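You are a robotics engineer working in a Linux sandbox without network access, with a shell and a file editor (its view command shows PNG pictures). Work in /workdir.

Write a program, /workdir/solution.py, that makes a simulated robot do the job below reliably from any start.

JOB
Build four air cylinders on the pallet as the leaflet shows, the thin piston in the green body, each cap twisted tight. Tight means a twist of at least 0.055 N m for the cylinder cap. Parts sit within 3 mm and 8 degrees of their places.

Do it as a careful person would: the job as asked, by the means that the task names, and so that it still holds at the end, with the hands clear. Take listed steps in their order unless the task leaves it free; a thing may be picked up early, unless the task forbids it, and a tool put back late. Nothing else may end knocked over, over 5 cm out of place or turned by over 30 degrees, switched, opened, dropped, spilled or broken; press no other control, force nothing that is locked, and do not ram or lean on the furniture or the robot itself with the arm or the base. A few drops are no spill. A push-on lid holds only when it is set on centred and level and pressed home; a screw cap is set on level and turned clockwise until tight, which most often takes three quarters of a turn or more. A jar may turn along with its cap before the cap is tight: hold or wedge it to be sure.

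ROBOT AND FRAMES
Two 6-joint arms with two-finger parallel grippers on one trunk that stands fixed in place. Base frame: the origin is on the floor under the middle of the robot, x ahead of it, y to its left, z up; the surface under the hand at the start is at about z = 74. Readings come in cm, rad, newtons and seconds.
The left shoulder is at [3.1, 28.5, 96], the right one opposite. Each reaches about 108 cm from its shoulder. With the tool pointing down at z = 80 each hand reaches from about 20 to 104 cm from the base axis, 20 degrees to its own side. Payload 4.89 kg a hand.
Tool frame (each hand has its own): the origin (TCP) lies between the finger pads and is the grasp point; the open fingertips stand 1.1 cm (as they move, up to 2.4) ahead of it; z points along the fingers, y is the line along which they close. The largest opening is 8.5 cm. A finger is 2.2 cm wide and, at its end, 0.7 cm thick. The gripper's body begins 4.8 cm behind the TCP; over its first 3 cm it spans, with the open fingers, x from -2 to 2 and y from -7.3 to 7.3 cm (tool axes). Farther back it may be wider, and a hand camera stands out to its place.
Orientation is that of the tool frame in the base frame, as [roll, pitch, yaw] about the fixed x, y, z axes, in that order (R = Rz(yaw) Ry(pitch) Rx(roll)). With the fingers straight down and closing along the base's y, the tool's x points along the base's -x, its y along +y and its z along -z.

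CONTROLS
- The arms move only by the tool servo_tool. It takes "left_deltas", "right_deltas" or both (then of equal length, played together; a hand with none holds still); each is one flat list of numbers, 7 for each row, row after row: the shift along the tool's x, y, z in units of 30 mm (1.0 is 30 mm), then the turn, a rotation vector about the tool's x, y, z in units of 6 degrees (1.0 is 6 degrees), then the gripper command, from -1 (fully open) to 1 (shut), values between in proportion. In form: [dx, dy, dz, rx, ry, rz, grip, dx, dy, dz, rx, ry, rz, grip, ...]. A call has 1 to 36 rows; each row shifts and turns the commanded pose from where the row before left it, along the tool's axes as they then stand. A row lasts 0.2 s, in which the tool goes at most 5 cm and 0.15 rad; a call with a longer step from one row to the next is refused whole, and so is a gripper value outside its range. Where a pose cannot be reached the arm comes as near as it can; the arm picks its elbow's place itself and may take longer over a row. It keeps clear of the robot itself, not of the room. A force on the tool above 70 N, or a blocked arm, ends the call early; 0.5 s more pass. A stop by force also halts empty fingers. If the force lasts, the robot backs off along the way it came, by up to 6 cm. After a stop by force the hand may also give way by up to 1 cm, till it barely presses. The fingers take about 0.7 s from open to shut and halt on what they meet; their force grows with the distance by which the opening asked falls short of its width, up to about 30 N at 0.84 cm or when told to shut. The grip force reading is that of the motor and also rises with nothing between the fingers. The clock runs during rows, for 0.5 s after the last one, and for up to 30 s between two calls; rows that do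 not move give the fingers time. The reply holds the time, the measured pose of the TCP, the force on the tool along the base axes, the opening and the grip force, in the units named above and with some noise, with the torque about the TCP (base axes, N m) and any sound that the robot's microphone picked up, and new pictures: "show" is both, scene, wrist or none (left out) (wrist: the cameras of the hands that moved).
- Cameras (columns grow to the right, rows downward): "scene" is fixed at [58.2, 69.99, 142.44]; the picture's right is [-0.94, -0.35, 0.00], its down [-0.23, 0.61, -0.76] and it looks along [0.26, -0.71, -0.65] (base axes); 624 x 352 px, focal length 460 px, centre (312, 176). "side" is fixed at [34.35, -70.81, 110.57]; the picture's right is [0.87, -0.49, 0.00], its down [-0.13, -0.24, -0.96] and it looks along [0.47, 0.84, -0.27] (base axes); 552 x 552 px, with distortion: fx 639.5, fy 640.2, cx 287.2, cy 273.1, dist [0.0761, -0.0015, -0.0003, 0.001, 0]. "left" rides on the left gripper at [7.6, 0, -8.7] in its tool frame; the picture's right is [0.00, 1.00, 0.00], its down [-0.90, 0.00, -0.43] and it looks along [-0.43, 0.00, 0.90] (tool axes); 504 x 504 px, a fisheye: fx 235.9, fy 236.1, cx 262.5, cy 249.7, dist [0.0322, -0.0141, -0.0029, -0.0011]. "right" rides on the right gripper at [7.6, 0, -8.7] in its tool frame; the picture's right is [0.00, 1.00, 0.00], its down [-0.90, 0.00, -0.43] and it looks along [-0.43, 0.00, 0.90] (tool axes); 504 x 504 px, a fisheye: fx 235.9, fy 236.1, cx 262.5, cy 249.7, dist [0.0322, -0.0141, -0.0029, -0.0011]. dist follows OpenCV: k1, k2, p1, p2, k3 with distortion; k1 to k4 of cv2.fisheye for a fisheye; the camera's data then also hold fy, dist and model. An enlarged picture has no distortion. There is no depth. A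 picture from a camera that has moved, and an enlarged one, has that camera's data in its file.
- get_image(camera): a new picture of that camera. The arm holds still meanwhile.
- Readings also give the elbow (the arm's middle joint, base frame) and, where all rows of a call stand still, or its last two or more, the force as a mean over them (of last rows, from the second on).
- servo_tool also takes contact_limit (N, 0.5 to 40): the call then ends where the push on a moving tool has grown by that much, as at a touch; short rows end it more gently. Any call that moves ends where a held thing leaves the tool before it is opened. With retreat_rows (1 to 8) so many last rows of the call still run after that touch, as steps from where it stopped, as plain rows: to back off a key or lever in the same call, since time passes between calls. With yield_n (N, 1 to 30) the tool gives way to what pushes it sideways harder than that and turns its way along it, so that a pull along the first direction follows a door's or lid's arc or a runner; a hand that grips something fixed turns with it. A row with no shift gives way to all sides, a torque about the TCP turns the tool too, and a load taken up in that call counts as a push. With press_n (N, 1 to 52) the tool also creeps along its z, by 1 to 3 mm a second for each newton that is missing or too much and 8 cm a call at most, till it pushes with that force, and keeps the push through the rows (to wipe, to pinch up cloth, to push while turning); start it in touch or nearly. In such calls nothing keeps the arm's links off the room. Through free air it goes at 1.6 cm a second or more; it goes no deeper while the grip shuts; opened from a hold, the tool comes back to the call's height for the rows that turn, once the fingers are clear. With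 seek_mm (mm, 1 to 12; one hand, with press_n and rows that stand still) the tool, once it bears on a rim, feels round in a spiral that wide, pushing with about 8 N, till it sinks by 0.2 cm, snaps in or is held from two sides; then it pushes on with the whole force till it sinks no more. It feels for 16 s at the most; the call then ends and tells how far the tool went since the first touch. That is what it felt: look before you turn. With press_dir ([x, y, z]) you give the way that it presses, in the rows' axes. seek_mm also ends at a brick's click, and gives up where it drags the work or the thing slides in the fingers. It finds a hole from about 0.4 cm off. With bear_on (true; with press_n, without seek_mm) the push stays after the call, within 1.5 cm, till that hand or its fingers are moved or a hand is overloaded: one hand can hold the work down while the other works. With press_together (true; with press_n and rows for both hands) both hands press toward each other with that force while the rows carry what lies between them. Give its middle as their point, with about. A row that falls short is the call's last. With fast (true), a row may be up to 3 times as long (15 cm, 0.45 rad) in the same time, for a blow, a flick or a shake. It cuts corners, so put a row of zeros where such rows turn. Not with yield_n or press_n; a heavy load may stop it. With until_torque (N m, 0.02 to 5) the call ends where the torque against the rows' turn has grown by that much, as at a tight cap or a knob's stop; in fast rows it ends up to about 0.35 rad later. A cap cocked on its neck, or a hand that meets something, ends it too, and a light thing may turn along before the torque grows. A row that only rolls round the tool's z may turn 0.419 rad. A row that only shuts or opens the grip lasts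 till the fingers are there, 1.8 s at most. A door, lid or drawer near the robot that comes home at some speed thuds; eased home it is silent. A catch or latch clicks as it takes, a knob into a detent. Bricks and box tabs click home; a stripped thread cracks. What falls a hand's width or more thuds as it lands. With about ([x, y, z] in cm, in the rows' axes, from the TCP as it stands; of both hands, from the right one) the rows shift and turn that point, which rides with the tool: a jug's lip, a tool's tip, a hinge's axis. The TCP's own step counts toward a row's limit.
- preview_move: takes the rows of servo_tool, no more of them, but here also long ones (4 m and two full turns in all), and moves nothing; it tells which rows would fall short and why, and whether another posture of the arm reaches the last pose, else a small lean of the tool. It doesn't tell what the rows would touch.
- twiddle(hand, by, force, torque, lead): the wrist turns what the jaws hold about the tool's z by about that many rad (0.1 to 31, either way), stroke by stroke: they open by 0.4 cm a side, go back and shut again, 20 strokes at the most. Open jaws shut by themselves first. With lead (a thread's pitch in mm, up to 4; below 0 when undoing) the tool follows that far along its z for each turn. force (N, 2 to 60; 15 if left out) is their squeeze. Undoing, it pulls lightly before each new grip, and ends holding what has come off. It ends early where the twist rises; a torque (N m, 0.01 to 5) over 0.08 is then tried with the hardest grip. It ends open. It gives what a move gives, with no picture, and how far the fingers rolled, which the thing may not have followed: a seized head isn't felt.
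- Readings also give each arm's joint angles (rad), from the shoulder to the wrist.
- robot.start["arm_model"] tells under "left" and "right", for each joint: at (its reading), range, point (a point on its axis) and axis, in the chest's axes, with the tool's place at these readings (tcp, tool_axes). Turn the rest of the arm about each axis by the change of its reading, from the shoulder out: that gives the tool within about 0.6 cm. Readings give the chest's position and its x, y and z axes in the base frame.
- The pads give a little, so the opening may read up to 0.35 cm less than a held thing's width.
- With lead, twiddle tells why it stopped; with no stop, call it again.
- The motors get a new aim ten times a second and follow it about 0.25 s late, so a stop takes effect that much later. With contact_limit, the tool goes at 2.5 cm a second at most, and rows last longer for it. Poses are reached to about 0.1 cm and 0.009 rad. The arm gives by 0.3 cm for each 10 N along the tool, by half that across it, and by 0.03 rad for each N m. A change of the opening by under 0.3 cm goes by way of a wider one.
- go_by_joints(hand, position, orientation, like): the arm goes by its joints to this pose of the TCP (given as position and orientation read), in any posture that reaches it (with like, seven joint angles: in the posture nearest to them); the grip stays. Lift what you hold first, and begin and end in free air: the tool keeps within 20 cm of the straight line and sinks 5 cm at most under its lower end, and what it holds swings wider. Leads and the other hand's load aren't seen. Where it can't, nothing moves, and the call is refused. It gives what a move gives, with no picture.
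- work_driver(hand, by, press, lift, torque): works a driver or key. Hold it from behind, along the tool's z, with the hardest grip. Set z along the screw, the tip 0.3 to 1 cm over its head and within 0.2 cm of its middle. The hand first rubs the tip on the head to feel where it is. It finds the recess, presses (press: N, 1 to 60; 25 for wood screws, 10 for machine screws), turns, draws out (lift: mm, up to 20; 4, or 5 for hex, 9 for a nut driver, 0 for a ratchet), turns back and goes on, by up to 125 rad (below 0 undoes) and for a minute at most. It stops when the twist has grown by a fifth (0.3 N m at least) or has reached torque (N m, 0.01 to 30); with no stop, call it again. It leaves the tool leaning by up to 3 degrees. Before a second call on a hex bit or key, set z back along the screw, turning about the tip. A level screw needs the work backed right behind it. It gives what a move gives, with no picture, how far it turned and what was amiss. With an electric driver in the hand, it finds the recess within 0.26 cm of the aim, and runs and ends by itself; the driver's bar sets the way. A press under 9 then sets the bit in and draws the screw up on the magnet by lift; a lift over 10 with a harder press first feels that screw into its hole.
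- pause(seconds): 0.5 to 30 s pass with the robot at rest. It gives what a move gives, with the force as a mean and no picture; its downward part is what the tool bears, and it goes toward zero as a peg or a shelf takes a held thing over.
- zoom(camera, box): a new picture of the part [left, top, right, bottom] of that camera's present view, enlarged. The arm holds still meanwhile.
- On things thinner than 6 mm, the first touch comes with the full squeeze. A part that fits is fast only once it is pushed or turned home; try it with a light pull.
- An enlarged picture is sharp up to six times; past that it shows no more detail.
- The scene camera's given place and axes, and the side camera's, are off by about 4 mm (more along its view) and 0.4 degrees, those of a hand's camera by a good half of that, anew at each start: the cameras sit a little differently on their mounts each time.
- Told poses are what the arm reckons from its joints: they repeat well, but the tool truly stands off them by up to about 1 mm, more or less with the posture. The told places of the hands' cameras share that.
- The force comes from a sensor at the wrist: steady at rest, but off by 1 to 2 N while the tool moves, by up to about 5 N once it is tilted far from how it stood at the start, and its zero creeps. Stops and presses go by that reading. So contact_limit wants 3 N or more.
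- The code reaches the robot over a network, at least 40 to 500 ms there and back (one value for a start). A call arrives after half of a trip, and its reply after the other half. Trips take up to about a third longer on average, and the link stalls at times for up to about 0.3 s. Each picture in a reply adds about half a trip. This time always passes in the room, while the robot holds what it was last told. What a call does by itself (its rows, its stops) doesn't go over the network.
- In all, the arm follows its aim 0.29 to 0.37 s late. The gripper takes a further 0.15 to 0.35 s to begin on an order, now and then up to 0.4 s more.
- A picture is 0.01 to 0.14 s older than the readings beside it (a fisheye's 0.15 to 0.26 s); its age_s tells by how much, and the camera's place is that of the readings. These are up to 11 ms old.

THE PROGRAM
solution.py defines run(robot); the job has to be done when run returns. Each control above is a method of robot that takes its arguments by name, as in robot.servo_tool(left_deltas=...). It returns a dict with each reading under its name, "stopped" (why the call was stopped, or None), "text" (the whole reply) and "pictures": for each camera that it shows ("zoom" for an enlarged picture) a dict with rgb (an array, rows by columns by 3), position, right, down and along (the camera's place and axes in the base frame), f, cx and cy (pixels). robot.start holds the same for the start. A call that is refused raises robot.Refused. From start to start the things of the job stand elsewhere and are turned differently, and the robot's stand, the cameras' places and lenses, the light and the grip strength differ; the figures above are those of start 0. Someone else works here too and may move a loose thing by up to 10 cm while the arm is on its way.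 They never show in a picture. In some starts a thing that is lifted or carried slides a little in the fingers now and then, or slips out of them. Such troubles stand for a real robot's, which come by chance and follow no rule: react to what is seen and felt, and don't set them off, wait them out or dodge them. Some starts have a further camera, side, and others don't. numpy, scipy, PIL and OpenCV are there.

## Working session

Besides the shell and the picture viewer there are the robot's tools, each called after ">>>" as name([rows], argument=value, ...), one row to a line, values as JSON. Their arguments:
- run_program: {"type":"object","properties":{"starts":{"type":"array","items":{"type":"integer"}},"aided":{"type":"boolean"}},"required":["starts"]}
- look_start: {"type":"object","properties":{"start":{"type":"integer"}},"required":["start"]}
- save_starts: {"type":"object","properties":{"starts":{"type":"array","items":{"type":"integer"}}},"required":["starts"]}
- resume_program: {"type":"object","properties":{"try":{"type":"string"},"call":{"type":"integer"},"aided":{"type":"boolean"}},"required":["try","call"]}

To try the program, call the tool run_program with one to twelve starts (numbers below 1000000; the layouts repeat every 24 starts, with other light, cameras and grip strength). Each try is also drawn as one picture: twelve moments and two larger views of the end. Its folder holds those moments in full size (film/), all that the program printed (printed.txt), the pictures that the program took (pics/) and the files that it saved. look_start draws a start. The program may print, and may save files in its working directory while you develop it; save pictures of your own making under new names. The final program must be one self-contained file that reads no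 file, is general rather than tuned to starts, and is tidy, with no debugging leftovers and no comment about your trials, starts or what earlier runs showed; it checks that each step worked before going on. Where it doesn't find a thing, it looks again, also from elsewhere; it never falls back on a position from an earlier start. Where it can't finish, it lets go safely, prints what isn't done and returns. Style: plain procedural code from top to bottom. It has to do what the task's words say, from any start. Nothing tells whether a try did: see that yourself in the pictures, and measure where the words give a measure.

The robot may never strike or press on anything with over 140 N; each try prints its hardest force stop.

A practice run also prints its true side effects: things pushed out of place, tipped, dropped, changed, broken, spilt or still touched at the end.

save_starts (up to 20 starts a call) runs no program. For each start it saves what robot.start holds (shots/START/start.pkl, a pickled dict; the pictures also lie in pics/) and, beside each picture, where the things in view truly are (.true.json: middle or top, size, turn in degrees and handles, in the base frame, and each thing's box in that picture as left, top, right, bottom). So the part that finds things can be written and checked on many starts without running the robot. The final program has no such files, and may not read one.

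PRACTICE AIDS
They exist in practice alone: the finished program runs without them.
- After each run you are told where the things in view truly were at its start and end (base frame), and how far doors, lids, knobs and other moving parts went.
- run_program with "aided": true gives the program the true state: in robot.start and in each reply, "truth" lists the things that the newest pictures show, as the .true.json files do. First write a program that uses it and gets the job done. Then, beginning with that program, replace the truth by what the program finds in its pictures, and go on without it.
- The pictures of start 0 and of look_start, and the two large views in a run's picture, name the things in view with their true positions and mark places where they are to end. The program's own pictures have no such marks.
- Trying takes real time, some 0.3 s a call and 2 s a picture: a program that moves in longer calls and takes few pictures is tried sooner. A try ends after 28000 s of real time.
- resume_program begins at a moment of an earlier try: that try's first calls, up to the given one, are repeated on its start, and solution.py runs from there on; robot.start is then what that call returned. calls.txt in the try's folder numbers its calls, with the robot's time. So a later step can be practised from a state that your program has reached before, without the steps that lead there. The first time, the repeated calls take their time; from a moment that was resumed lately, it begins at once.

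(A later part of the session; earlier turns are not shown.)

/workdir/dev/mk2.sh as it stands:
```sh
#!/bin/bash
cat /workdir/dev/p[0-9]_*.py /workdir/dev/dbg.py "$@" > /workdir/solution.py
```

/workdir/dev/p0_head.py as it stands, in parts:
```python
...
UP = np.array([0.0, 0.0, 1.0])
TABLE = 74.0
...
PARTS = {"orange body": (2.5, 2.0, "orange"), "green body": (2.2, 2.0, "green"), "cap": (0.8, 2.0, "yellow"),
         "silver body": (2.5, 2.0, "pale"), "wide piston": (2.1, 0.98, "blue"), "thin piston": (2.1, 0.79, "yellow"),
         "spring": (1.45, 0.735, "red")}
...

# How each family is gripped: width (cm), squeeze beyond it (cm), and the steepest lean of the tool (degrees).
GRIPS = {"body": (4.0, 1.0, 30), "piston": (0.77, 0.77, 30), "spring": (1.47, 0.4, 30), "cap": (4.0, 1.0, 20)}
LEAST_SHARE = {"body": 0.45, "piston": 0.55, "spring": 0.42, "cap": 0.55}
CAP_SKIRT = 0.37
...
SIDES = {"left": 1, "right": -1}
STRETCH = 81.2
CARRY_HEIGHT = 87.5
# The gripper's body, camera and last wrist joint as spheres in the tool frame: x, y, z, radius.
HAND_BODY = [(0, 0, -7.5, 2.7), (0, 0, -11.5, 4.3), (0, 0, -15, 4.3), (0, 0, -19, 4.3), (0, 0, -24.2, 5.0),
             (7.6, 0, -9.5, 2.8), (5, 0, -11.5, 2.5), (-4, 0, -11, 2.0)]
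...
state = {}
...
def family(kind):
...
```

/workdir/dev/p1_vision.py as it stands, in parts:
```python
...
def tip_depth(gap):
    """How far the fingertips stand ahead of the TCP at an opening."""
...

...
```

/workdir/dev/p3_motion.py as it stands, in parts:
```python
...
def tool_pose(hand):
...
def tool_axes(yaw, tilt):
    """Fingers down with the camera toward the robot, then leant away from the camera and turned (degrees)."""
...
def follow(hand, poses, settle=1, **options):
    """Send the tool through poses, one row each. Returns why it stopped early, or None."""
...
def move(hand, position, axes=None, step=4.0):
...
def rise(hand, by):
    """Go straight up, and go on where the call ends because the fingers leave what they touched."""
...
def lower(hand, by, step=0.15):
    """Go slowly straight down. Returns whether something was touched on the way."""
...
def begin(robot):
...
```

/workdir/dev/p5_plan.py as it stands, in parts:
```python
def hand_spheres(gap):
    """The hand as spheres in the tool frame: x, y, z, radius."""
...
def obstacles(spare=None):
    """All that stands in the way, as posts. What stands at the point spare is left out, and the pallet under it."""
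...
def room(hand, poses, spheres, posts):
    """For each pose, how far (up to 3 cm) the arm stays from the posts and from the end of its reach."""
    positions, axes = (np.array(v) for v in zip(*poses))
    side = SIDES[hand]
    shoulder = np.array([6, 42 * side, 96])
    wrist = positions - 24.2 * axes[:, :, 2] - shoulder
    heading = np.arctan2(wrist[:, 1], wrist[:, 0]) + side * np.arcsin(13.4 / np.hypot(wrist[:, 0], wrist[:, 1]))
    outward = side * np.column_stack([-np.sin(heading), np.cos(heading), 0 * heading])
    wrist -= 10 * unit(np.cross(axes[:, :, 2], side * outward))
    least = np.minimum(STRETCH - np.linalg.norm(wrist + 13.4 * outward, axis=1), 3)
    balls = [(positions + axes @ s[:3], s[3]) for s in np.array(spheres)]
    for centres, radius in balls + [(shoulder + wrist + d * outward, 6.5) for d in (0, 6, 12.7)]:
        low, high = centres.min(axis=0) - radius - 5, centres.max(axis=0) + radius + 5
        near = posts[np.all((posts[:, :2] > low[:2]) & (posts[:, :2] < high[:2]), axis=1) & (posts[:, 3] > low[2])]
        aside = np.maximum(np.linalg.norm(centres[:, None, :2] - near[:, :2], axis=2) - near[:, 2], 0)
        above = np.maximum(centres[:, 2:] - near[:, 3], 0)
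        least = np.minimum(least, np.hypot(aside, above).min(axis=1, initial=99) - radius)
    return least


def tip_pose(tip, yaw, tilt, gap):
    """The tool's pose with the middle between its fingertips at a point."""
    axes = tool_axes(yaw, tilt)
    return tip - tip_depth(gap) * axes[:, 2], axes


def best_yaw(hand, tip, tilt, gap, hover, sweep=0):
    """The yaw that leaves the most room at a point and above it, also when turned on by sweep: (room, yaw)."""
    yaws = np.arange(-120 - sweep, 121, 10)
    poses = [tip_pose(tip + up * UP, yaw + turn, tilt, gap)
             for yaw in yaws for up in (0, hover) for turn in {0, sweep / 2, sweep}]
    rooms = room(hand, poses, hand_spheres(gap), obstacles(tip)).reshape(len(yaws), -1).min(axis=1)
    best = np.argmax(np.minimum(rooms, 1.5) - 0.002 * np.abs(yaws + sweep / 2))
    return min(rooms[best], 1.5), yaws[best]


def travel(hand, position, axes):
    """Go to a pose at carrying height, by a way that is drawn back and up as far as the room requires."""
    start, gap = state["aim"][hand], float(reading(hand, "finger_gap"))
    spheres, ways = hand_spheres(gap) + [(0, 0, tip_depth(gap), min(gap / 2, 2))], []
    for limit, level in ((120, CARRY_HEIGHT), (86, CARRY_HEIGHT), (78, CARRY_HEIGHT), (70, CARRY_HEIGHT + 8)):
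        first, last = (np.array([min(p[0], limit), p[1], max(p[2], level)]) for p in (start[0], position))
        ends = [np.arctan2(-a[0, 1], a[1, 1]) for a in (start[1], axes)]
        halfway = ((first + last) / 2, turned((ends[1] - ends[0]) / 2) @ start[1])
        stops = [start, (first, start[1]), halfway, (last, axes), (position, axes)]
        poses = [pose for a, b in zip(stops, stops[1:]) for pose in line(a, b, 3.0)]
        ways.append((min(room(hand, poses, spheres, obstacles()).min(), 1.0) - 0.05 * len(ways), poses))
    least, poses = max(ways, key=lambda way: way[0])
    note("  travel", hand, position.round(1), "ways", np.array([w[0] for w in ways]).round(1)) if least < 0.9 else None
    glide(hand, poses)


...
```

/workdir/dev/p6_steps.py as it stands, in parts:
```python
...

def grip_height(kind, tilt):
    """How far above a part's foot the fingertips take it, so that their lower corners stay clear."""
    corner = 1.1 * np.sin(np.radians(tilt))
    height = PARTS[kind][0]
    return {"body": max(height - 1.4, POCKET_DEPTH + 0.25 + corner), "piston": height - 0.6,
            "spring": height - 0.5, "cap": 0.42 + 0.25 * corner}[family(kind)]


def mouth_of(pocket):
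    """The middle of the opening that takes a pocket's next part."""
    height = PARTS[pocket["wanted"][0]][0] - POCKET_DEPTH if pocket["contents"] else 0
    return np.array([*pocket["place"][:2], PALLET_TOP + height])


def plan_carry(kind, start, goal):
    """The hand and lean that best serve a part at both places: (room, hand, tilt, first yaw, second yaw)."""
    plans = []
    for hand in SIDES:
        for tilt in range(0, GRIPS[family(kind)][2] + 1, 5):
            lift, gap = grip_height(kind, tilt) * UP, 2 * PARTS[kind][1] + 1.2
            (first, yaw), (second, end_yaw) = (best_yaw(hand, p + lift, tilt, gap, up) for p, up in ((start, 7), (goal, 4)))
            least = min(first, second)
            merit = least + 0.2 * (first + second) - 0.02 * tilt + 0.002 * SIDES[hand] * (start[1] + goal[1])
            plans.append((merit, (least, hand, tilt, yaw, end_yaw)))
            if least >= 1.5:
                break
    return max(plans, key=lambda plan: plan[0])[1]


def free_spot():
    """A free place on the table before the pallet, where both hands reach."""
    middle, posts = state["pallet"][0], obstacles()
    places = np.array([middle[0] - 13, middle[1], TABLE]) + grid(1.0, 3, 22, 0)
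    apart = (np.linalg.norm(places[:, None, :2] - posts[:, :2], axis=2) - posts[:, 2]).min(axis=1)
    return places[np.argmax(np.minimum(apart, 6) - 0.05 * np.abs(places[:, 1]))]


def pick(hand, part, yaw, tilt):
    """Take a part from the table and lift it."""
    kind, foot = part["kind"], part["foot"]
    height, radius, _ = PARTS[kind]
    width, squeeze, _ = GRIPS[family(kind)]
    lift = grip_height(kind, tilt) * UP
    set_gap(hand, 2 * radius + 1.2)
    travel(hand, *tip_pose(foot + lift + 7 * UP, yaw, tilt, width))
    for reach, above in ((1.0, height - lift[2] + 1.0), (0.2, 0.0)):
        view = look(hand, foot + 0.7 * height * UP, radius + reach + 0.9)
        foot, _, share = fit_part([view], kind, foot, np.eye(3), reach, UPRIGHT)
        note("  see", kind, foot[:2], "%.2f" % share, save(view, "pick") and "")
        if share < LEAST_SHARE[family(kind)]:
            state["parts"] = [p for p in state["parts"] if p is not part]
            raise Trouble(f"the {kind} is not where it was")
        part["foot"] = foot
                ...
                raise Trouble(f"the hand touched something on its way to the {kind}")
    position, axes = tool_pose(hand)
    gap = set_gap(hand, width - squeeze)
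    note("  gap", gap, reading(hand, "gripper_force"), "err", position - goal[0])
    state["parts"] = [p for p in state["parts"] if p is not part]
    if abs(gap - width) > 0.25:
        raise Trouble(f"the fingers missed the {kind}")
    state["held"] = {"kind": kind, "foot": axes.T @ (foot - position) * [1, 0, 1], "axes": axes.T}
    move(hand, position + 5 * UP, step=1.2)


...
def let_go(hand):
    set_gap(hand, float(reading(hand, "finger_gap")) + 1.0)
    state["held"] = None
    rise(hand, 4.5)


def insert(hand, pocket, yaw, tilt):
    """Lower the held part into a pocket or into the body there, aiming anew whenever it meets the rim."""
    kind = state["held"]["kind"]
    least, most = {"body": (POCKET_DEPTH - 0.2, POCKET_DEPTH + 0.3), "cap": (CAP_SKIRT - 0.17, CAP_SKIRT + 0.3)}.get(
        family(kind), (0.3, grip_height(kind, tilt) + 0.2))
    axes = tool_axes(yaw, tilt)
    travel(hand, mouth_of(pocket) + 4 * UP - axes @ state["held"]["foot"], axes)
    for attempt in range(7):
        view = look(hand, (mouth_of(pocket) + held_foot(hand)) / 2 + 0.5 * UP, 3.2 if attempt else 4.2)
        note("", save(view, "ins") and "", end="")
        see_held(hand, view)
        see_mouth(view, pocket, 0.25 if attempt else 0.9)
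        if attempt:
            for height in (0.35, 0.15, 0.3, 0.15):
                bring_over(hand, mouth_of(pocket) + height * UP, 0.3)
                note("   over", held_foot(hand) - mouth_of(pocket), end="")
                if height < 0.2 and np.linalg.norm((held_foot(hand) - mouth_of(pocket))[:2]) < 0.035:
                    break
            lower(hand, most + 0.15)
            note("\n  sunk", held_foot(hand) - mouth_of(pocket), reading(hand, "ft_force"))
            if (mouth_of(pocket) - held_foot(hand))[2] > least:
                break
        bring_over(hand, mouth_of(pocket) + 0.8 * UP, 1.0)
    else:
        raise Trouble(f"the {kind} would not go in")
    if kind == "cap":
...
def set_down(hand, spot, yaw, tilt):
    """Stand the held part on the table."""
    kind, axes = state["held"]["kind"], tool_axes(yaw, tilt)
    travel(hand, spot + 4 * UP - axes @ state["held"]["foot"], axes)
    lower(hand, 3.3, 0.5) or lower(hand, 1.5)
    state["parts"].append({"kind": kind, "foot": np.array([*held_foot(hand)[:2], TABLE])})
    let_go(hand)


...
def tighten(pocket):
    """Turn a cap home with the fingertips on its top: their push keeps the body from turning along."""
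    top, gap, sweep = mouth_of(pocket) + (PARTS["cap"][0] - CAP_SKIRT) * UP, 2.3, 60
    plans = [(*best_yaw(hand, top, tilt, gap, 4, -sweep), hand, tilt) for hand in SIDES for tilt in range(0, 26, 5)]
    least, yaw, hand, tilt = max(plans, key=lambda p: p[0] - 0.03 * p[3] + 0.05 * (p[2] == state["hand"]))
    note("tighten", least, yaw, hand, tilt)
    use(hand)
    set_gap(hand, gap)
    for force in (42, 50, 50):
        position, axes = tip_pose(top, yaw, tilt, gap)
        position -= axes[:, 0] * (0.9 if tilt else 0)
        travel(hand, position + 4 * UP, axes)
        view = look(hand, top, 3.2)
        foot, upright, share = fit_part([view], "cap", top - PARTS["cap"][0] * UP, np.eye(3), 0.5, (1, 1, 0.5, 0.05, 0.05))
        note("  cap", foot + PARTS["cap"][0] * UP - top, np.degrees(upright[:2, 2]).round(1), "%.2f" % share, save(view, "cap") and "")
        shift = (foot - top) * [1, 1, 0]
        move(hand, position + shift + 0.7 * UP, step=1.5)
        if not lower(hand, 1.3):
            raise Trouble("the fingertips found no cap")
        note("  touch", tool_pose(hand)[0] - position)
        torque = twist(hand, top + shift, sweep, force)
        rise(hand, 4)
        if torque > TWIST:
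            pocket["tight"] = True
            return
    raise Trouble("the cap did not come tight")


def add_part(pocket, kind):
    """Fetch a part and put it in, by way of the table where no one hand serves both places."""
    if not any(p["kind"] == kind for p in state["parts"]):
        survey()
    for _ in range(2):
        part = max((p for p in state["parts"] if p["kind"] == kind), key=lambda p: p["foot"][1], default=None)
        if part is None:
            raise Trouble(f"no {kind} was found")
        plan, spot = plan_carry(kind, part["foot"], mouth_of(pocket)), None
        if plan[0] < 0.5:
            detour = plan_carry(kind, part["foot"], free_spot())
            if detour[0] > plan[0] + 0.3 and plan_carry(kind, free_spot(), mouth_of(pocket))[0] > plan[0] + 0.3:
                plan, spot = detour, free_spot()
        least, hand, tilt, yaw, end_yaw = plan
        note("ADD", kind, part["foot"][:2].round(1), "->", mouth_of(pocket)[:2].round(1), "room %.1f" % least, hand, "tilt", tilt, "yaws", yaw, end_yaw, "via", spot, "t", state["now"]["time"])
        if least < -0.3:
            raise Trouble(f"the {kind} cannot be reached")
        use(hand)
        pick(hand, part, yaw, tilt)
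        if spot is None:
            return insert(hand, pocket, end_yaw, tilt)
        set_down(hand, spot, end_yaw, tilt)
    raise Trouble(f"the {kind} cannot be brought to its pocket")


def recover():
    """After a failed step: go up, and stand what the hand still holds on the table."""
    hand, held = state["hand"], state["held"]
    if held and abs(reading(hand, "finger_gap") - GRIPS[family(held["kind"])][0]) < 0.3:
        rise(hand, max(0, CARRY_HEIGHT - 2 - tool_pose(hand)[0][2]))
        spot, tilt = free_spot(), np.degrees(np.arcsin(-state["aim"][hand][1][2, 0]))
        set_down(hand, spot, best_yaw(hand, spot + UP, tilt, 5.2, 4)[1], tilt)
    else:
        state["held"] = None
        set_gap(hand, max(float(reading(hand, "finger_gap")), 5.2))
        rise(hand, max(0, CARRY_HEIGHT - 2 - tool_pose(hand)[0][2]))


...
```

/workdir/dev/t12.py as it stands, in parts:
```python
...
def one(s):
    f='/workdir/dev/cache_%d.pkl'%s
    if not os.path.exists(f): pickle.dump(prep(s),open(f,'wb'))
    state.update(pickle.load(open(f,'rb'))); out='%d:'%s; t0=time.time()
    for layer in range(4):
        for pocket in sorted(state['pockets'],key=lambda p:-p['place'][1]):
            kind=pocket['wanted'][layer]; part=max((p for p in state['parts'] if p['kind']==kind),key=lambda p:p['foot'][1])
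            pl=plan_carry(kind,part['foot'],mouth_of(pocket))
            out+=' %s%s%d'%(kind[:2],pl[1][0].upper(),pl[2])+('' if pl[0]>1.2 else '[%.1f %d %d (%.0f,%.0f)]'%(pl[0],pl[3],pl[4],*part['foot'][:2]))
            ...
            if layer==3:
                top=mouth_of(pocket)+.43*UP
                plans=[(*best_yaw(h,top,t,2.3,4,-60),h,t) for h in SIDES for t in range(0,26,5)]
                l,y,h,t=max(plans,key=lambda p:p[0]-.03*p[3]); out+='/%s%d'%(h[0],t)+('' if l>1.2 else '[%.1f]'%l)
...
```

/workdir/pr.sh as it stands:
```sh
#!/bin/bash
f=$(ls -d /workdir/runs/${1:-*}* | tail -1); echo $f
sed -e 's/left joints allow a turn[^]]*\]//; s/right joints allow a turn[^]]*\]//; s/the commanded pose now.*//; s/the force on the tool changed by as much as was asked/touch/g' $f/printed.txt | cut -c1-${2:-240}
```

```bash
cd /workdir/dev; python3 - <<'E'
s=open('p5_plan.py').read()
a=s.index('def tip_pose('); b=s.index('def travel(')
s=s[:a]+'''def tip_pose(tip, yaw, tilt, gap):
    """The tool's pose with a point between its fingertips, the nearer to their lower corners the more it leans."""
    axes = tool_axes(yaw, tilt)
    return tip - axes @ [0.02 * tilt, 0, tip_depth(gap)], axes


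def best_yaw(hand, tip, tilt, gap, sweep=0):
    """The yaw that leaves the most room at a point and above it, also when turned on by sweep: (room, yaw)."""
    yaws = np.arange(-120 - sweep, 121, 5)
    poses = [tip_pose(tip + up * UP, yaw + turn, tilt, gap)
             for yaw in yaws for up in (0, HOVER) for turn in {0, sweep / 2, sweep}]
    rooms = room(hand, poses, hand_spheres(gap), obstacles(tip)).reshape(len(yaws), -1).min(axis=1)
    best = np.argmax(np.minimum(rooms, 1.5) - 0.002 * np.abs(yaws + sweep / 2))
    return min(rooms[best], 1.5), yaws[best]


'''+s[b:]
s=s.replace('''min(axis=1, initial=99) - radius)
''','''min(axis=1, initial=99) - radius)
        if radius > 1.5:
            least = np.minimum(least, centres[:, 2] - radius - TABLE)
''')
open('p5_plan.py','w').write(s)
s=open('p0_head.py').read()
a=s.index('# How each family'); b=s.index('LEAST_SHARE')
s=s[:a]+'''# How each family is gripped (cm): its width, the squeeze beyond that, and how far under its top.
GRIPS = {"body": (4.0, 1.0, 1.15), "piston": (0.77, 0.77, 0.6), "spring": (1.47, 0.4, 0.5), "cap": (4.0, 1.0, 0.38)}
'''+s[b:]
s=s.replace("CARRY_HEIGHT = 87.5\n","CARRY_HEIGHT = 87.5\nHOVER = 3.5\n")
open('p0_head.py','w').write(s)
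s=open('p6_steps.py').read()
a=s.index('def grip_height('); b=s.index('def mouth_of(')
s=s[:a]+'''def grip_height(kind):
    return PARTS[kind][0] - GRIPS[family(kind)][2]


'''+s[b:]
s=s.replace("grip_height(kind, tilt)","grip_height(kind)")
a=s.index('def plan_carry('); b=s.index('def free_spot(')
s=s[:a]+'''def plan_carry(kind, start, goal, steepest):
    """The hand and lean that best serve a part at both places: (room, hand, tilt, first yaw, second yaw)."""
    plans, gap = [], 2 * PARTS[kind][1] + 1.2
    for hand in SIDES:
        for tilt in np.arange(0, steepest + 1, 2.5):
            (first, yaw), (second, end_yaw) = (best_yaw(hand, p + grip_height(kind) * UP, tilt, gap) for p in (start, goal))
            least = min(first, second)
            merit = least + 0.2 * (first + second) - 0.02 * tilt + 0.002 * SIDES[hand] * (start[1] + goal[1])
            plans.append((merit, (least, hand, tilt, yaw, end_yaw)))
            if least >= 1.5:
                break
    return max(plans, key=lambda plan: plan[0])[1]


'''+s[b:]
s=s.replace("foot + lift + 7 * UP","foot + lift + HOVER * UP").replace("move(hand, position + 5 * UP, step=1.2)","move(hand, position + HOVER * UP, step=1.2)")
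s=s.replace("mouth_of(pocket) + 4 * UP","mouth_of(pocket) + HOVER * UP").replace("rise(hand, 4.5)","rise(hand, HOVER)").replace("spot + 4 * UP","spot + HOVER * UP").replace("lower(hand, 3.3, 0.5)","lower(hand, HOVER - 0.7, 0.5)")
s=s.replace("best_yaw(hand, top, tilt, gap, 4, -sweep)","best_yaw(hand, top, tilt, gap, -sweep)").replace("travel(hand, position + 4 * UP, axes)","travel(hand, position + HOVER * UP, axes)").replace("rise(hand, 4)","rise(hand, HOVER)")
s=s.replace("position -= axes[:, 0] * (0.9 if tilt else 0)","position -= axes[:, 0] * (0.9 - 0.02 * tilt if tilt else 0)").replace("tilt, 5.2, 4)","tilt, 5.2)")
s=s.replace('''plan_carry(kind, part["foot"], mouth_of(pocket)), None
        if plan[0] < 0.5:
            detour = plan_carry(kind, part["foot"], free_spot())
            if detour[0] > plan[0] + 0.3 and plan_carry(kind, free_spot(), mouth_of(pocket))[0] > plan[0] + 0.3:''','''plan_carry(kind, part["foot"], mouth_of(pocket), 22.5), None
        if plan[0] < 0.8:
            detour = plan_carry(kind, part["foot"], free_spot(), 40)
            if min(detour[0], plan_carry(kind, free_spot(), mouth_of(pocket), 22.5)[0]) > plan[0] + 0.3:''')
open('p6_steps.py','w').write(s)
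s=open('t12.py').read()
s=s.replace("mouth_of(pocket))\n","mouth_of(pocket),22.5)\n            if pl[0]<.8: out+=' <relay %.1f %s %.0f %d %d>'%plan_carry(kind,part['foot'],free_spot(),40)\n").replace("2.3,4,-60","2.3,-60")
open('t12.py','w').write(s)
E
time python3 t12.py
```

```text
24: grL0 orL0 orL0 siR7 thL12 wiL2 wiL0 wiR7 spL0 spL2 spR0 spR7 caR10/l0 caL2/l5 caR0/l0 caR7/r10 3s
25: grL0 orL0 orL0 siL2 thL0 wiL0 wiL0 wiL5 spL0 spL0 spR5 spL10 caL0/l0 caL0/l0 caR0/l0 caR12/l5 3s
2: orL0 grL0 siL0 orL0 wiL0 thL0 wiL0 wiL0 spL0 spL0 spL0 spL0 caL0/l0 caL0/l0 caL7/l0 caR0/l0 2s
27: grL0 orL2 orL0 siL5 thL7 wiL0 wiL0 wiL5 spL0 spL0 spL0 spL5 caL0/l0 caR20/l0 caR0/l0 caR7/l5 3s
28: orL0 siL0 grL10 orL0 wiL0 wiL0 thL12 wiL0 spL10 spL5 spR22 spR7 caL0/l0 caL2/l0 caL12/l15 caR7/l0 3s
29: orL0 grL0 siL2 orL0 wiL7 thR0 wiL5 wiL0 spL0 spL0 spR0 spR0 caL0/l0 caR0/l0 caR0/r0 <relay -0.2 right 2 -50 0> caR2[-0.2 -50 0 (97,-24)]/l0 4s
6: grL0 orL0 orL0 siL0 thL0 <relay 0.6 left 25 -65 0> wiL22[0.5 -60 0 (102,34)] wiL0 wiL0 spL0 spL0 spL0 spR17 caL0/l0 caL0/l0 caL0/l0 caL15/l0 4s
31: grL0 orL2 orL0 siL12 thL0 wiL2 wiL2 wiL12 spL0 spL2 spL0 spR17 caR17/l0 caL2/l5 caR2/l0 caL12/l15 4s
32: orL0 grL0 siL12 orL0 wiL0 thL0 wiR0 wiR0 spL0 spL0 spR0 spR0 caL0/l0 caR0/l0 caR0/r0 caR0/l0 2s
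33: orL0 grL0 siL0 orL0 wiL0 thL0 wiL2 wiL0 spL0 spL0 spL10 spR7 caL0/l0 caL0/l0 caL2/l5 caL0/l0 3s
10: siL0 <relay 0.3 left 18 -25 0> orL17[0.3 -25 0 (104,30)] orL2 grL17 wiL2 wiL10 wiR10 thL17 spL0 spL10 spR10 <relay 1.1 right 38 20 0> spR22[0.3 20 25 (103,-23)] caL0/l0 caL17/l10 caR10/l5 caR22/l20 7s
11: grL0 orL10 orL7 siL20 thL0 wiL10 wiR5 wiR17 spL0 spL10 spR5 spR17[1.2 -100 5 (90,-29)] caL0/l0 caL15[0.9 -70 0 (87,-9)]/l15 caR5/r5 caR17/r20 4s
real	0m22.736s
user	0m43.265s
sys	0m0.226s
```

```bash
cd /workdir/dev; ./mk2.sh; python3 -m pyflakes ../solution.py 2>/dev/null | head
```

```text
(no output)
```

>>> run_program(starts=[26])

```text
start 26: the program ran to its end; ended at 918 s after 518 calls; force stops 0; side effects: none; picture: runs/019_start26/film.png
truly, at the start (base frame, cm): assembly pallet middle [80.6, 13.6, 76.0], turned 3.0 degrees; wide-bore cylinder body middle [69.5, 33.7, 75.2], turned 104.0 degrees; wide piston middle [83.9, 32.2, 75.0], turned 144.0 degrees; coil spring middle [64.4, 4.6, 74.7], turned -112.0 degrees; narrow-bore cylinder body middle [78.3, 32.1, 75.1], turned -61.0 degrees; thin piston middle [71.0, 22.1, 75.0], turned -83.0 degrees; coil spring middle [70.0, 12.6, 74.7], turned -34.0 degrees; wide-bore cylinder body middle [65.3, 22.0, 75.2], turned -36.0 degrees; wide piston middle [78.3, 41.2, 75.0], turned 141.0 degrees; coil spring middle [69.8, 1.5, 74.7], turned -129.0 degrees; wide-bore cylinder body middle [63.3, 35.5, 75.2], turned -82.0 degrees; wide piston middle [67.4, 8.3, 75.0], turned 108.0 degrees; coil spring middle [62.3, 14.9, 74.7], turned 66.0 degrees; cylinder cap middle [67.9, -4.4, 74.4], turned -3.0 degrees; cylinder cap middle [85.1, -7.2, 74.4], turned 101.0 degrees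; cylinder cap middle [75.6, -4.1, 74.4], turned -94.0 degrees
truly, at the end (base frame, cm): assembly pallet middle [80.6, 13.6, 76.0], turned 3.0 degrees; wide-bore cylinder body middle [77.7, 7.7, 78.7], turned 105.0 degrees; wide piston middle [84.2, 8.0, 78.8], turned 144.0 degrees; coil spring middle [64.6, 6.3, 74.8], turned 173.0 degrees; narrow-bore cylinder body middle [77.0, 19.1, 78.6], turned -62.0 degrees; thin piston middle [77.1, 19.1, 78.8], turned -74.0 degrees; coil spring middle [83.7, 19.6, 78.9], turned -33.0 degrees; wide-bore cylinder body middle [84.2, 8.0, 78.7], turned -37.0 degrees; wide piston middle [83.7, 19.6, 78.8], turned 92.0 degrees; coil spring middle [77.1, 19.1, 78.9], turned -128.0 degrees; wide-bore cylinder body middle [83.6, 19.5, 78.7], turned -82.0 degrees; wide piston middle [77.7, 7.6, 78.8], turned 108.0 degrees; coil spring middle [84.3, 8.1, 78.9], turned 144.0 degrees; cylinder cap middle [67.9, -4.4, 74.4], turned -3.0 degrees; cylinder cap middle [85.1, -7.2, 74.4], turned 101.0 degrees; cylinder cap middle [75.6, -4.1, 74.4], turned -94.0 degrees
[-0.017 -0.009 -0.872] [0.  0.1 0.9]
#78 overview (38, 14, -10, -32) 0
pallet [80.62  13.629 78.04 ] 0.673469387755102 [np.float32(0.2836252), np.float32(0.02021983)]
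parts cap(76,-4) cap(68,-4) cap(85,-7) cap(69,-12) spri(65,6) spri(72,18)
ADD spring [72.3 17.9] -> [84.3  8.1] room 0.7 left tilt 5.0 yaws 5 0 via None t 623.3
  travel left [72.2 17.9 80.9] ways [0.6 0.5 0.5 0.4]
#87   see spring [72.239 18.013] 0.82
#88   see spring [72.206 18.011] 0.83
  gap 1.47 16.9 err [ 0.015 -0.001  0.032]
#89   held [ 0.001 -0.004  0.007] [ 0.6 -0.1] 0.78 gap 1.47  mouth [-0.116 -0.032] 0.92
#90   held [-0.001  0.005  0.01 ] [ 0.6 -0. ] 0.79 gap 1.47  mouth [ 0.006 -0.016] 0.81
   over [-0.047 -0.068  0.307]   over [0.033 0.062 0.187]   over [-0.037 -0.058  0.287]   over [0.023 0.052 0.187]
  sunk [ 0.033  0.045 -0.953] [-0.1  0.1  2.3]
#91 ADD spring [64.7  6.3] -> [77.7  7.6] room 1.5 left tilt 0.0 yaws 0 0 via None t 679.0
#92   see spring [64.307  6.382] 0.19
Trouble: the spring is not where it was.
#94overview (38, 14, -10, -32) 0
pallet [80.654 13.618 78.04 ] 0.6564625850340136 [np.float32(0.28391927), np.float32(0.031029936)]
parts cap(76,-4) cap(68,-4) cap(85,-7) cap(69,-12) spri(65,6)
ADD spring [64.7  6.3] -> [77.7  7.6] room 1.5 left tilt 0.0 yaws 0 0 via None t 718.7
#103   see spring [64.139  6.385] 0.16
Trouble: the spring is not where it was.
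#105overview (38, 14, -10, -32) 0
pallet [80.632 13.608 78.04 ] 0.6700680272108843 [np.float32(0.28456768), np.float32(0.02450465)]
parts cap(76,-4) cap(68,-4) cap(85,-7) cap(69,-12) spri(65,6)
ADD spring [64.8  6.4] -> [77.7  7.6] room 1.5 left tilt 0.0 yaws 0 0 via None t 773.9
#114   see spring [64.343  6.386] 0.23
Trouble: the spring is not where it was.
#116overview (38, 14, -10, -32) 0
pallet [80.614 13.634 78.04 ] 0.6768707482993197 [np.float32(0.28301707), np.float32(0.022150803)]
parts cap(76,-4) cap(68,-4) cap(85,-7) cap(69,-12) spri(65,6)
ADD spring [64.6  6.3] -> [77.7  7.6] room 1.5 left tilt 0.0 yaws 0 0 via None t 828.6
#125   see spring [64.268  6.362] 0.20
Trouble: the spring is not where it was.
#127overview (38, 14, -10, -32) 0
pallet [80.62  13.562 78.04 ] 0.6802721088435374 [np.float32(0.282519), np.float32(0.017838897)]
parts cap(76,-4) cap(68,-4) cap(85,-7) cap(69,-12) spri(65,6)
ADD spring [64.6  6.3] -> [77.7  7.6] room 1.5 left tilt 0.0 yaws 0 0 via None t 883.1
#136   see spring [64.543  6.344] 0.20
Trouble: the spring is not where it was.
#138Not done: one step failed again and again.
```

```bash
cd /workdir
./pr.sh 019 230 | head -150 | grep -v "^  gap\|see " 
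```

```text
/workdir/runs/019_start26
calib gap 5.04 5.04
calib gap 2.04 2.04
calib left [-0.097  0.028 -0.175] 0.967948717948718
calib gap 5.04 5.04
calib gap 2.04 2.04
calib right [ 0.061  0.046 -0.232] 0.9935897435897436
overview (38, 14, -10, -32) 0
pallet [80.626 13.597 78.04 ] 0.9965986394557823 [np.float32(0.28551733), np.float32(0.006487653)]
parts oran(70,34) oran(63,35) gree(78,32) cap(76,-4) cap(68,-4) cap(85,-7) cap(69,-12) silv(65,22) wide(84,32) wide(78,41) wide(67,8) thin(71,22) spri(70,13) spri(64,5) spri(70,1) spri(62,15)
ADD orange body [63.4 35.4] -> [83.6 19.6] room 1.5 left tilt 0.0 yaws 0 0 via None t 59.6
  travel left [63.4 35.4 81.1] ways [0.5 0.5 0.4 0.4]
#11   held [-0.032  0.002 -0.008] [-0.2  0.1] 0.69 gap 3.97  mouth [-0.067 -0.029] 1.00
#12   held [-0.    -0.002 -0.007] [-0.2 -0. ] 0.64 gap 3.97  mouth [0.035 0.015] 0.97
   over [-0.045 -0.011  0.313]   over [-0.025 -0.031  0.213]   over [0.045 0.009 0.213]   over [-0.045 -0.021  0.243]
  sunk [ 0.005 -0.021 -0.597] [-0.4  0.9  0.3]
#13 ADD green body [78.3 32.1] -> [77.  19.2] room 1.5 left tilt 0.0 yaws 0 0 via None t 121.6
  travel left [78.3 32.1 80.8] ways [0.6 0.5 0.5 0.4]
#16   held [-0.025 -0.004 -0.002] [-0.2  0.1] 0.69 gap 3.99  mouth [-0.022 -0.004] 1.00
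#17   held [ 0.007 -0.004 -0.011] [-0.3  0.1] 0.68 gap 3.99  mouth [ 0.003 -0.012] 1.00
   over [ 0.022 -0.018  0.329]   over [ 0.022 -0.018  0.129]
  sunk [-0.008 -0.008 -0.571] [-0.2  0.5  0.7]
#18 ADD silver body [65.3 22. ] -> [84.3  8. ] room 1.5 left tilt 0.0 yaws 0 0 via None t 155.1
  travel left [65.3 22.  81.1] ways [0.5 0.5 0.4 0.4]
#21   held [-0.025 -0.012  0.   ] [0.4 0.3] 0.63 gap 3.97  mouth [-0.043  0.044] 1.00
#22   held [ 0.003  0.001 -0.008] [0.4 0.4] 0.62 gap 3.97  mouth [-0.001 -0.004] 1.00
   over [0.022 0.063 0.361]   over [-0.068 -0.087  0.161]   over [0.032 0.033 0.281]   over [0.012 0.043 0.201]
  sunk [0.022 0.043 0.051] [-0.5  0.   0.8]
#23   held [ 0.006  0.    -0.006] [0.3 0.3] 0.64 gap 3.97  mouth [ 0.015 -0.007] 1.00
   over [-0.036  0.051  0.365]   over [-0.036 -0.069  0.155]   over [0.024 0.061 0.315]   over [0.044 0.061 0.135]
  sunk [0.034 0.021 0.055] [-0.6  0.3  0.6]
#24   held [ 0.016  0.008 -0.003] [0.1 0.4] 0.58 gap 3.97  mouth [-0.01   0.016] 1.00
   over [0.03  0.032 0.362]   over [0.03  0.002 0.162]
  sunk [0.02  0.012 0.062] [0.  0.3 0.4]
#25   held [ 0.    -0.001 -0.002] [0.2 0.1] 0.65 gap 3.97  mouth [-0.02  -0.006] 1.00
   over [-0.08   0.017  0.41 ]   over [0.04  0.017 0.09 ]   over [-0.04  -0.113  0.3  ]   over [0.06  0.007 0.18 ]
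  sunk [0.04  0.007 0.04 ] [-0.4  0.3  0.8]
#26   held [ 0.007  0.004 -0.005] [0.2 0.2] 0.63 gap 3.97  mouth [ 0.009 -0.011] 1.00
   over [-0.031  0.032  0.415]   over [-0.031  0.022  0.095]   over [-0.021  0.022  0.305]   over [ 0.059 -0.068  0.165]
  sunk [ 0.079 -0.068  0.045] [0.  0.2 1.2]
#27   held [-0.001 -0.003 -0.005] [-0.   0.2] 0.62 gap 3.97  mouth [0.008 0.018] 1.00
   over [0.029 0.011 0.36 ]   over [-0.051 -0.009  0.14 ]   over [0.022 0.021 0.33 ]   over [0.039 0.011 0.1  ]
  sunk [ 0.019 -0.009 -0.27 ] [-0.3  0.6  0.6]
Trouble: the silver body would not go in.
#29ADD silver body [64.6 24.6] -> [84.2  8.1] room 1.5 left tilt 0.0 yaws 0 0 via None t 243.4
  travel left [64.6 24.6 81.1] ways [0.6 0.5 0.5 0.4]
#32   held [-0.001 -0.015 -0.006] [0.2 0.2] 0.67 gap 3.97  mouth [-0.024  0.003] 1.00
#33   held [ 0.004  0.003 -0.011] [-0.2  0.2] 0.62 gap 3.97  mouth [ 0.038 -0.029] 1.00
   over [ 0.029 -0.003  0.342]   over [-0.051 -0.023  0.162]   over [0.019 0.017 0.242]   over [0.019 0.017 0.242]
  sunk [ 0.049 -0.013  0.052] [-0.1  0.8  0.9]
#34   held [ 0.007  0.001 -0.006] [-0.2  0.2] 0.62 gap 3.97  mouth [-0.025  0.015] 1.00
   over [0.051 0.052 0.336]   over [-0.039  0.042  0.146]   over [ 0.081 -0.048  0.366]   over [-0.039  0.032  0.116]
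  sunk [-0.059  0.032 -0.564] [-0.1  0.4  0.6]
#35 ADD orange body [69.6 33.7] -> [77.6  7.6] room 1.5 left tilt 0.0 yaws 0 0 via None t 288.6
  travel left [69.6 33.7 81.1] ways [0.5 0.5 0.4 0.4]
#38   held [ 0.005 -0.011 -0.008] [0.  0.2] 0.70 gap 3.99  mouth [-0.001  0.04 ] 1.00
#39   held [ 0.006 -0.005 -0.009] [-0.1  0.3] 0.60 gap 3.99  mouth [-0.023 -0.004] 1.00
   over [ 0.025 -0.006  0.36 ]   over [0.013 0.004 0.17 ]
  sunk [ 0.023 -0.036 -0.62 ] [-0.6  0.4  0.9]
#40 ADD wide piston [78.3 41.2] -> [83.6 19.5] room 1.5 left tilt 0.0 yaws 50 0 via None t 323.3
#43   held [-0.035  0.001 -0.001] [-0.2 -0.2] 0.85 gap 0.76  mouth [ 0.006 -0.019] 0.94
#44   held [ 0.006  0.001 -0.001] [-0.5 -0.3] 0.85 gap 0.76  mouth [ 0.014 -0.004] 0.80
   over [0.021 0.037 0.307]   over [0.031 0.027 0.227]   over [-0.069 -0.093  0.227]   over [0.021 0.037 0.227]
  sunk [ 0.039  0.027 -1.543] [-0.2  0.4  2.3]
#45 ADD thin piston [71. 22.] -> [77.  19.2] room 1.5 left tilt 0.0 yaws 0 0 via None t 362.8
#48   held [-0.03   0.001 -0.002] [-0.7 -0.1] 0.97 gap 0.76  mouth [ 0.02  -0.023] 0.89
#49   held [ 0.016  0.005 -0.001] [-1.  -0.1] 0.97 gap 0.76  mouth [-0.002  0.005] 0.72
   over [-0.001 -0.037  0.257]   over [-0.031  0.053  0.197]   over [-0.021  0.033  0.307]   over [ 0.009 -0.057  0.187]
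  sunk [ 0.069 -0.067 -1.473] [-0.9  0.6  3.6]
#50 ADD wide piston [83.9 32.1] -> [84.2  8.1] room 1.5 left tilt 0.0 yaws 0 0 via None t 400.1
#53   held [-0.064  0.002  0.001] [ 0. -0.] 0.74 gap 0.71  mouth [-0.034  0.048] 0.92
#54   held [-0.004 -0.004  0.004] [-0.1 -0. ] 0.76 gap 0.71  mouth [-0.017 -0.005] 0.77
   over [0.004 0.035 0.334]   over [ 0.014 -0.055  0.184]   over [-0.006  0.065  0.264]   over [-0.006 -0.045  0.164]
  sunk [-0.008 -0.075 -1.486] [-0.7  0.4  2.8]
#55 ADD wide piston [67.5  8.3] -> [77.6  7.7] room 1.5 left tilt 0.0 yaws 0 0 via None t 439.0
#58   held [-0.03  -0.01   0.001] [ 0.1 -0. ] 0.92 gap 0.71  mouth [ 0.022 -0.   ] 0.93
#59   held [0.004 0.003 0.001] [-0. -0.] 0.82 gap 0.71  mouth [-0.02   0.009] 0.80
   over [0.022 0.072 0.341]   over [ 0.032 -0.048  0.131]   over [-0.048  0.022  0.321]   over [ 0.1   -0.048  0.161]
  sunk [ 0.02  -0.028 -1.559] [0.  0.2 2.5]
#60 ADD spring [62.3 14.9] -> [83.6 19.5] room 1.5 left tilt 0.0 yaws 0 0 via None t 476.4
glide failed left stopped in row 13 (left hand): the held thing left the tool; the commanded pose is now the measured one [83.618 19.517 86.74 ] [82.24 19.25 87.51] [-0.001 -0.002  0.004]  | heard: thud | stopped in row 13 (left h
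Trouble: the left hand did not arrive (stopped in row 13 (left hand): the held thing left the tool; the commanded pose is now the measured one).
#64ADD spring [70.  12.6] -> [83.6 19.5] room 1.5 left tilt 0.0 yaws 0 0 via None t 501.9
#67   held [-0.04  -0.008  0.004] [0.4 0.2] 0.70 gap 1.47  mouth [0.014 0.023] 0.92
#68   held [-0.002 -0.01   0.   ] [0.5 0.3] 0.53 gap 1.47  mouth [-0.014 -0.005] 0.78
   over [-0.001  0.009  0.325]   over [ 0.009 -0.001  0.105]
  sunk [ 0.026 -0.001 -0.985] [-0.4  0.3  3. ]
#69 ADD spring [64.4  4.6] -> [77.  19.1] room 1.5 left tilt 0.0 yaws 0 0 via None t 537.1
glide failed left stopped in row 4 (left hand): the held thing left the tool; the commanded pose is now the measured one [64.4   4.55 80.89] [64.41  4.44 80.9 ] [-0.    -0.002  0.004]  | stopped in row 4 (left hand): the held thin
Trouble: the left hand did not arrive (stopped in row 4 (left hand): the held thing left the tool; the commanded pose is now the measured one).
#73ADD spring [69.8  1.5] -> [77.  19.1] room 1.5 left tilt 0.0 yaws 0 0 via None t 562.7
#76   held [-0.067  0.011  0.003] [ 0.4 -0.6] 0.67 gap 1.47  mouth [ 0.004 -0.01 ] 0.88
#77   held [0.005 0.001 0.004] [ 0.4 -0.1] 0.78 gap 1.47  mouth [0.044 0.   ] 0.62
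   over [-0.007  0.001  0.268]   over [-0.017  0.021  0.188]
  sunk [-0.017 -0.009 -0.872] [0.  0.1 0.9]
#78 overview (38, 14, -10, -32) 0
pallet [80.62  13.629 78.04 ] 0.673469387755102 [np.float32(0.2836252), np.float32(0.02021983)]
parts cap(76,-4) cap(68,-4) cap(85,-7) cap(69,-12) spri(65,6) spri(72,18)
ADD spring [72.3 17.9] -> [84.3  8.1] room 0.7 left tilt 5.0 yaws 5 0 via None t 623.3
  travel left [72.2 17.9 80.9] ways [0.6 0.5 0.5 0.4]
#89   held [ 0.001 -0.004  0.007] [ 0.6 -0.1] 0.78 gap 1.47  mouth [-0.116 -0.032] 0.92
#90   held [-0.001  0.005  0.01 ] [ 0.6 -0. ] 0.79 gap 1.47  mouth [ 0.006 -0.016] 0.81
   over [-0.047 -0.068  0.307]   over [0.033 0.062 0.187]   over [-0.037 -0.058  0.287]   over [0.023 0.052 0.187]
  sunk [ 0.033  0.045 -0.953] [-0.1  0.1  2.3]
#91 ADD spring [64.7  6.3] -> [77.7  7.6] room 1.5 left tilt 0.0 yaws 0 0 via None t 679.0
Trouble: the spring is not where it was.
#94overview (38, 14, -10, -32) 0
```

```bash
cd /workdir/dev; cat > e14.py <<'E'
def run(robot):
    begin(robot); h='left'; R=tool_axes(0,0); P=np.array([84,8,92.])
    move(h,P,R)
    def series(tag,fn,ts):
        out=[]
        for t in ts:
            follow(h,[fn(t)],settle=0); out.append(tool_pose(h)[0]-P)
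        out=np.array(out)*100
        print(tag,'cmd',' '.join('%3.0f'%(100*t) for t in ts))
        for k in range(3): print('  ','xyz'[k],'  ',' '.join('%3.0f'%v for v in out[:,k]))
    ts=list(np.arange(0,.41,.02))+list(np.arange(.38,-.01,-.02))
    series('y',lambda t:(P+[0,t,0],R),ts)
    series('x',lambda t:(P+[t,0,0],R),ts)
    def sw(t,ax):
        Q=Rotation.from_rotvec(np.array(ax)*t/24.2).as_matrix(); W=P+24.2*UP
        return W+Q@(P-W),Q@R
    series('swing y',lambda t:sw(t,[1,0,0]),ts[:12]+ts[-11:])
    series('z',lambda t:(P-[0,0,t*5],R),ts[:21])
    print(state['now']['text'])
E
./mk2.sh e14.py; cd ../runs/019_start26; python3 /workdir/mont.py /tmp/m.png 4 .75 06[34]_*.png 07[23]_*.png 09[34]_*.png pics/$(ls pics | grep zoom.png | sed -n 62p) pics/$(ls pics | grep zoom.png | sed -n 63p); ls *.png
```

```text
028_trouble_scene.png
029_trouble_left.png
063_trouble_scene.png
064_trouble_left.png
072_trouble_scene.png
073_trouble_left.png
093_trouble_scene.png
094_trouble_left.png
104_trouble_scene.png
105_trouble_left.png
115_trouble_scene.png
116_trouble_left.png
126_trouble_scene.png
127_trouble_left.png
137_trouble_scene.png
138_trouble_left.png
film.png
```

>>> run_program(starts=[26])

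```text
start 26: the program ran to its end; ended at 139 s after 129 calls; force stops 0; side effects: none; picture: runs/020_start26/film.png
truly, at the start (base frame, cm): assembly pallet middle [80.6, 13.6, 76.0], turned 3.0 degrees; wide-bore cylinder body middle [69.5, 33.7, 75.2], turned 104.0 degrees; wide piston middle [83.9, 32.2, 75.0], turned 144.0 degrees; coil spring middle [64.4, 4.6, 74.7], turned -112.0 degrees; narrow-bore cylinder body middle [78.3, 32.1, 75.1], turned -61.0 degrees; thin piston middle [71.0, 22.1, 75.0], turned -83.0 degrees; coil spring middle [70.0, 12.6, 74.7], turned -34.0 degrees; wide-bore cylinder body middle [65.3, 22.0, 75.2], turned -36.0 degrees; wide piston middle [78.3, 41.2, 75.0], turned 141.0 degrees; coil spring middle [69.8, 1.5, 74.7], turned -129.0 degrees; wide-bore cylinder body middle [63.3, 35.5, 75.2], turned -82.0 degrees; wide piston middle [67.4, 8.3, 75.0], turned 108.0 degrees; coil spring middle [62.3, 14.9, 74.7], turned 66.0 degrees; cylinder cap middle [67.9, -4.4, 74.4], turned -3.0 degrees; cylinder cap middle [85.1, -7.2, 74.4], turned 101.0 degrees; cylinder cap middle [75.6, -4.1, 74.4], turned -94.0 degrees
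truly, at the end (base frame, cm): assembly pallet middle [80.6, 13.6, 76.0], turned 3.0 degrees; wide-bore cylinder body middle [69.5, 33.7, 75.2], turned 104.0 degrees; wide piston middle [83.9, 32.2, 75.0], turned 144.0 degrees; coil spring middle [64.4, 4.6, 74.7], turned -112.0 degrees; narrow-bore cylinder body middle [78.3, 32.1, 75.1], turned -61.0 degrees; thin piston middle [71.0, 22.1, 75.0], turned -83.0 degrees; coil spring middle [70.0, 12.6, 74.7], turned -34.0 degrees; wide-bore cylinder body middle [65.3, 22.0, 75.2], turned -36.0 degrees; wide piston middle [78.3, 41.2, 75.0], turned 141.0 degrees; coil spring middle [69.8, 1.5, 74.7], turned -129.0 degrees; wide-bore cylinder body middle [63.3, 35.5, 75.2], turned -82.0 degrees; wide piston middle [67.4, 8.3, 75.0], turned 108.0 degrees; coil spring middle [62.3, 14.9, 74.7], turned 66.0 degrees; cylinder cap middle [67.9, -4.4, 74.4], turned -3.0 degrees; cylinder cap middle [85.1, -7.2, 74.4], turned 101.0 degrees; cylinder cap middle [75.6, -4.1, 74.4], turned -94.0 degrees
0  30  30  30  38  38  38  38  28  29  29  29  29  17  18  18  18  18   6   7   7   7   7   1   2   2
   z      3   4   4   4   3   2   2   2   2   3   3   3   3   3   3   3   4   3   3   3   3   3   3   5   5   4   5   4   5   5   5   5   5   3   4   4   4   4   4   5   5
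x cmd   0   2   4   6   8  10  12  14  16  18  20  22  24  26  28  30  32  34  36  38  40  38  36  34  32  30  28  26  24  22  20  18  16  14  12  10   8   6   4   2  -0
   x      5   5   5   5   5  14  14  14  14  19  23  23  23  23  23  33  33  33  33  47  46  46  46  35  35  35  35  35  22  22  22  22  22  14  14  14  14  14   4   4   4
   y      2   2   2   2   2   0  -1  -1  -1   1   3   3   3   3   3   6   5   5   5  -6  -5  -5  -5  -8  -8  -8  -8  -8   3   3   3   2   3  -1  -1  -1  -1  -1  -1   0   0
   z      5   5   5   5   5   3   4   4   4   4   3   3   3   3   3   4   5   5   5   3   2   2   2   4   5   5   5   5   4   3   4   4   3   5   3   4   4   4   5   3   4
swing y cmd   0   2   4   6   8  10  12  14  16  18  20  22  20  18  16  14  12  10   8   6   4   2  -0
   x      4   4   4   4   1   1   1   0   0   0   0   0   0   0   0   0   1   2   1   1   1   2   2
   y      0   0   0   0  10  10  10   9  19  18  18  18  18  18  18  18   5   6   6   6  -3  -3  -3
   z      4   4   4   4   6   4   5   4   4   2   2   2   2   2   2   2   2   3   4   3   3   4   3
z cmd   0   2   4   6   8  10  12  14  16  18  20  22  24  26  28  30  32  34  36  38  40
   x      2   3   3   2   0   3   3   2   2   4   1   0   1   1   3   1   1   2   1   3   1
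   y     -3  -2  -2  -2  -1  -2  -2  -3  -5  -3  -2  -3  -5  -4  -3  -5  -5  -5  -4  -4  -4
   z      3  -9 -17 -30 -38 -47 -58 -68 -80 -91 -100 -112 -120 -131 -142 -150 -151 -171 -180 -191 -201
time: 139.0
left_position: [84.01, 7.96, 89.99]
left_orientation: [3.142, 0.0, 3.142]
left_ft_force: [0.0, 0.7, 0.2]
left_ft_torque: [-0.1, 0.02, 0.0]
left_finger_gap: 8.53
left_gripper_force: 0.1
left_joint angles: [0.253, 0.977, 0.0, 0.735, 1.712, 1.571, 0.253]
left_elbow: [39.91, 32.5, 119.7]
right_position: [60.98, -15.89, 103.5]
right_orientation: [-3.141, 0.0, 3.14]
right_ft_force: [0.1, 0.0, -0.4]
right_ft_torque: [0.02, 0.03, 0.0]
right_finger_gap: 8.53
right_gripper_force: 0.0
right_joint angles: [0.222, 0.267, 0.0, 1.543, 1.812, 1.571, 0.222]
right_elbow: [16.79, -38.89, 137.01]
left joints allow a turn about the tool's z of: [3.316, -2.793]
chest position: [0.0, -0.0, 95.99]
chest axes: [[1.0, 0.0, 0.0], [0.0, 1.0, 0.0], [0.0, 0.0, 1.0]]
```

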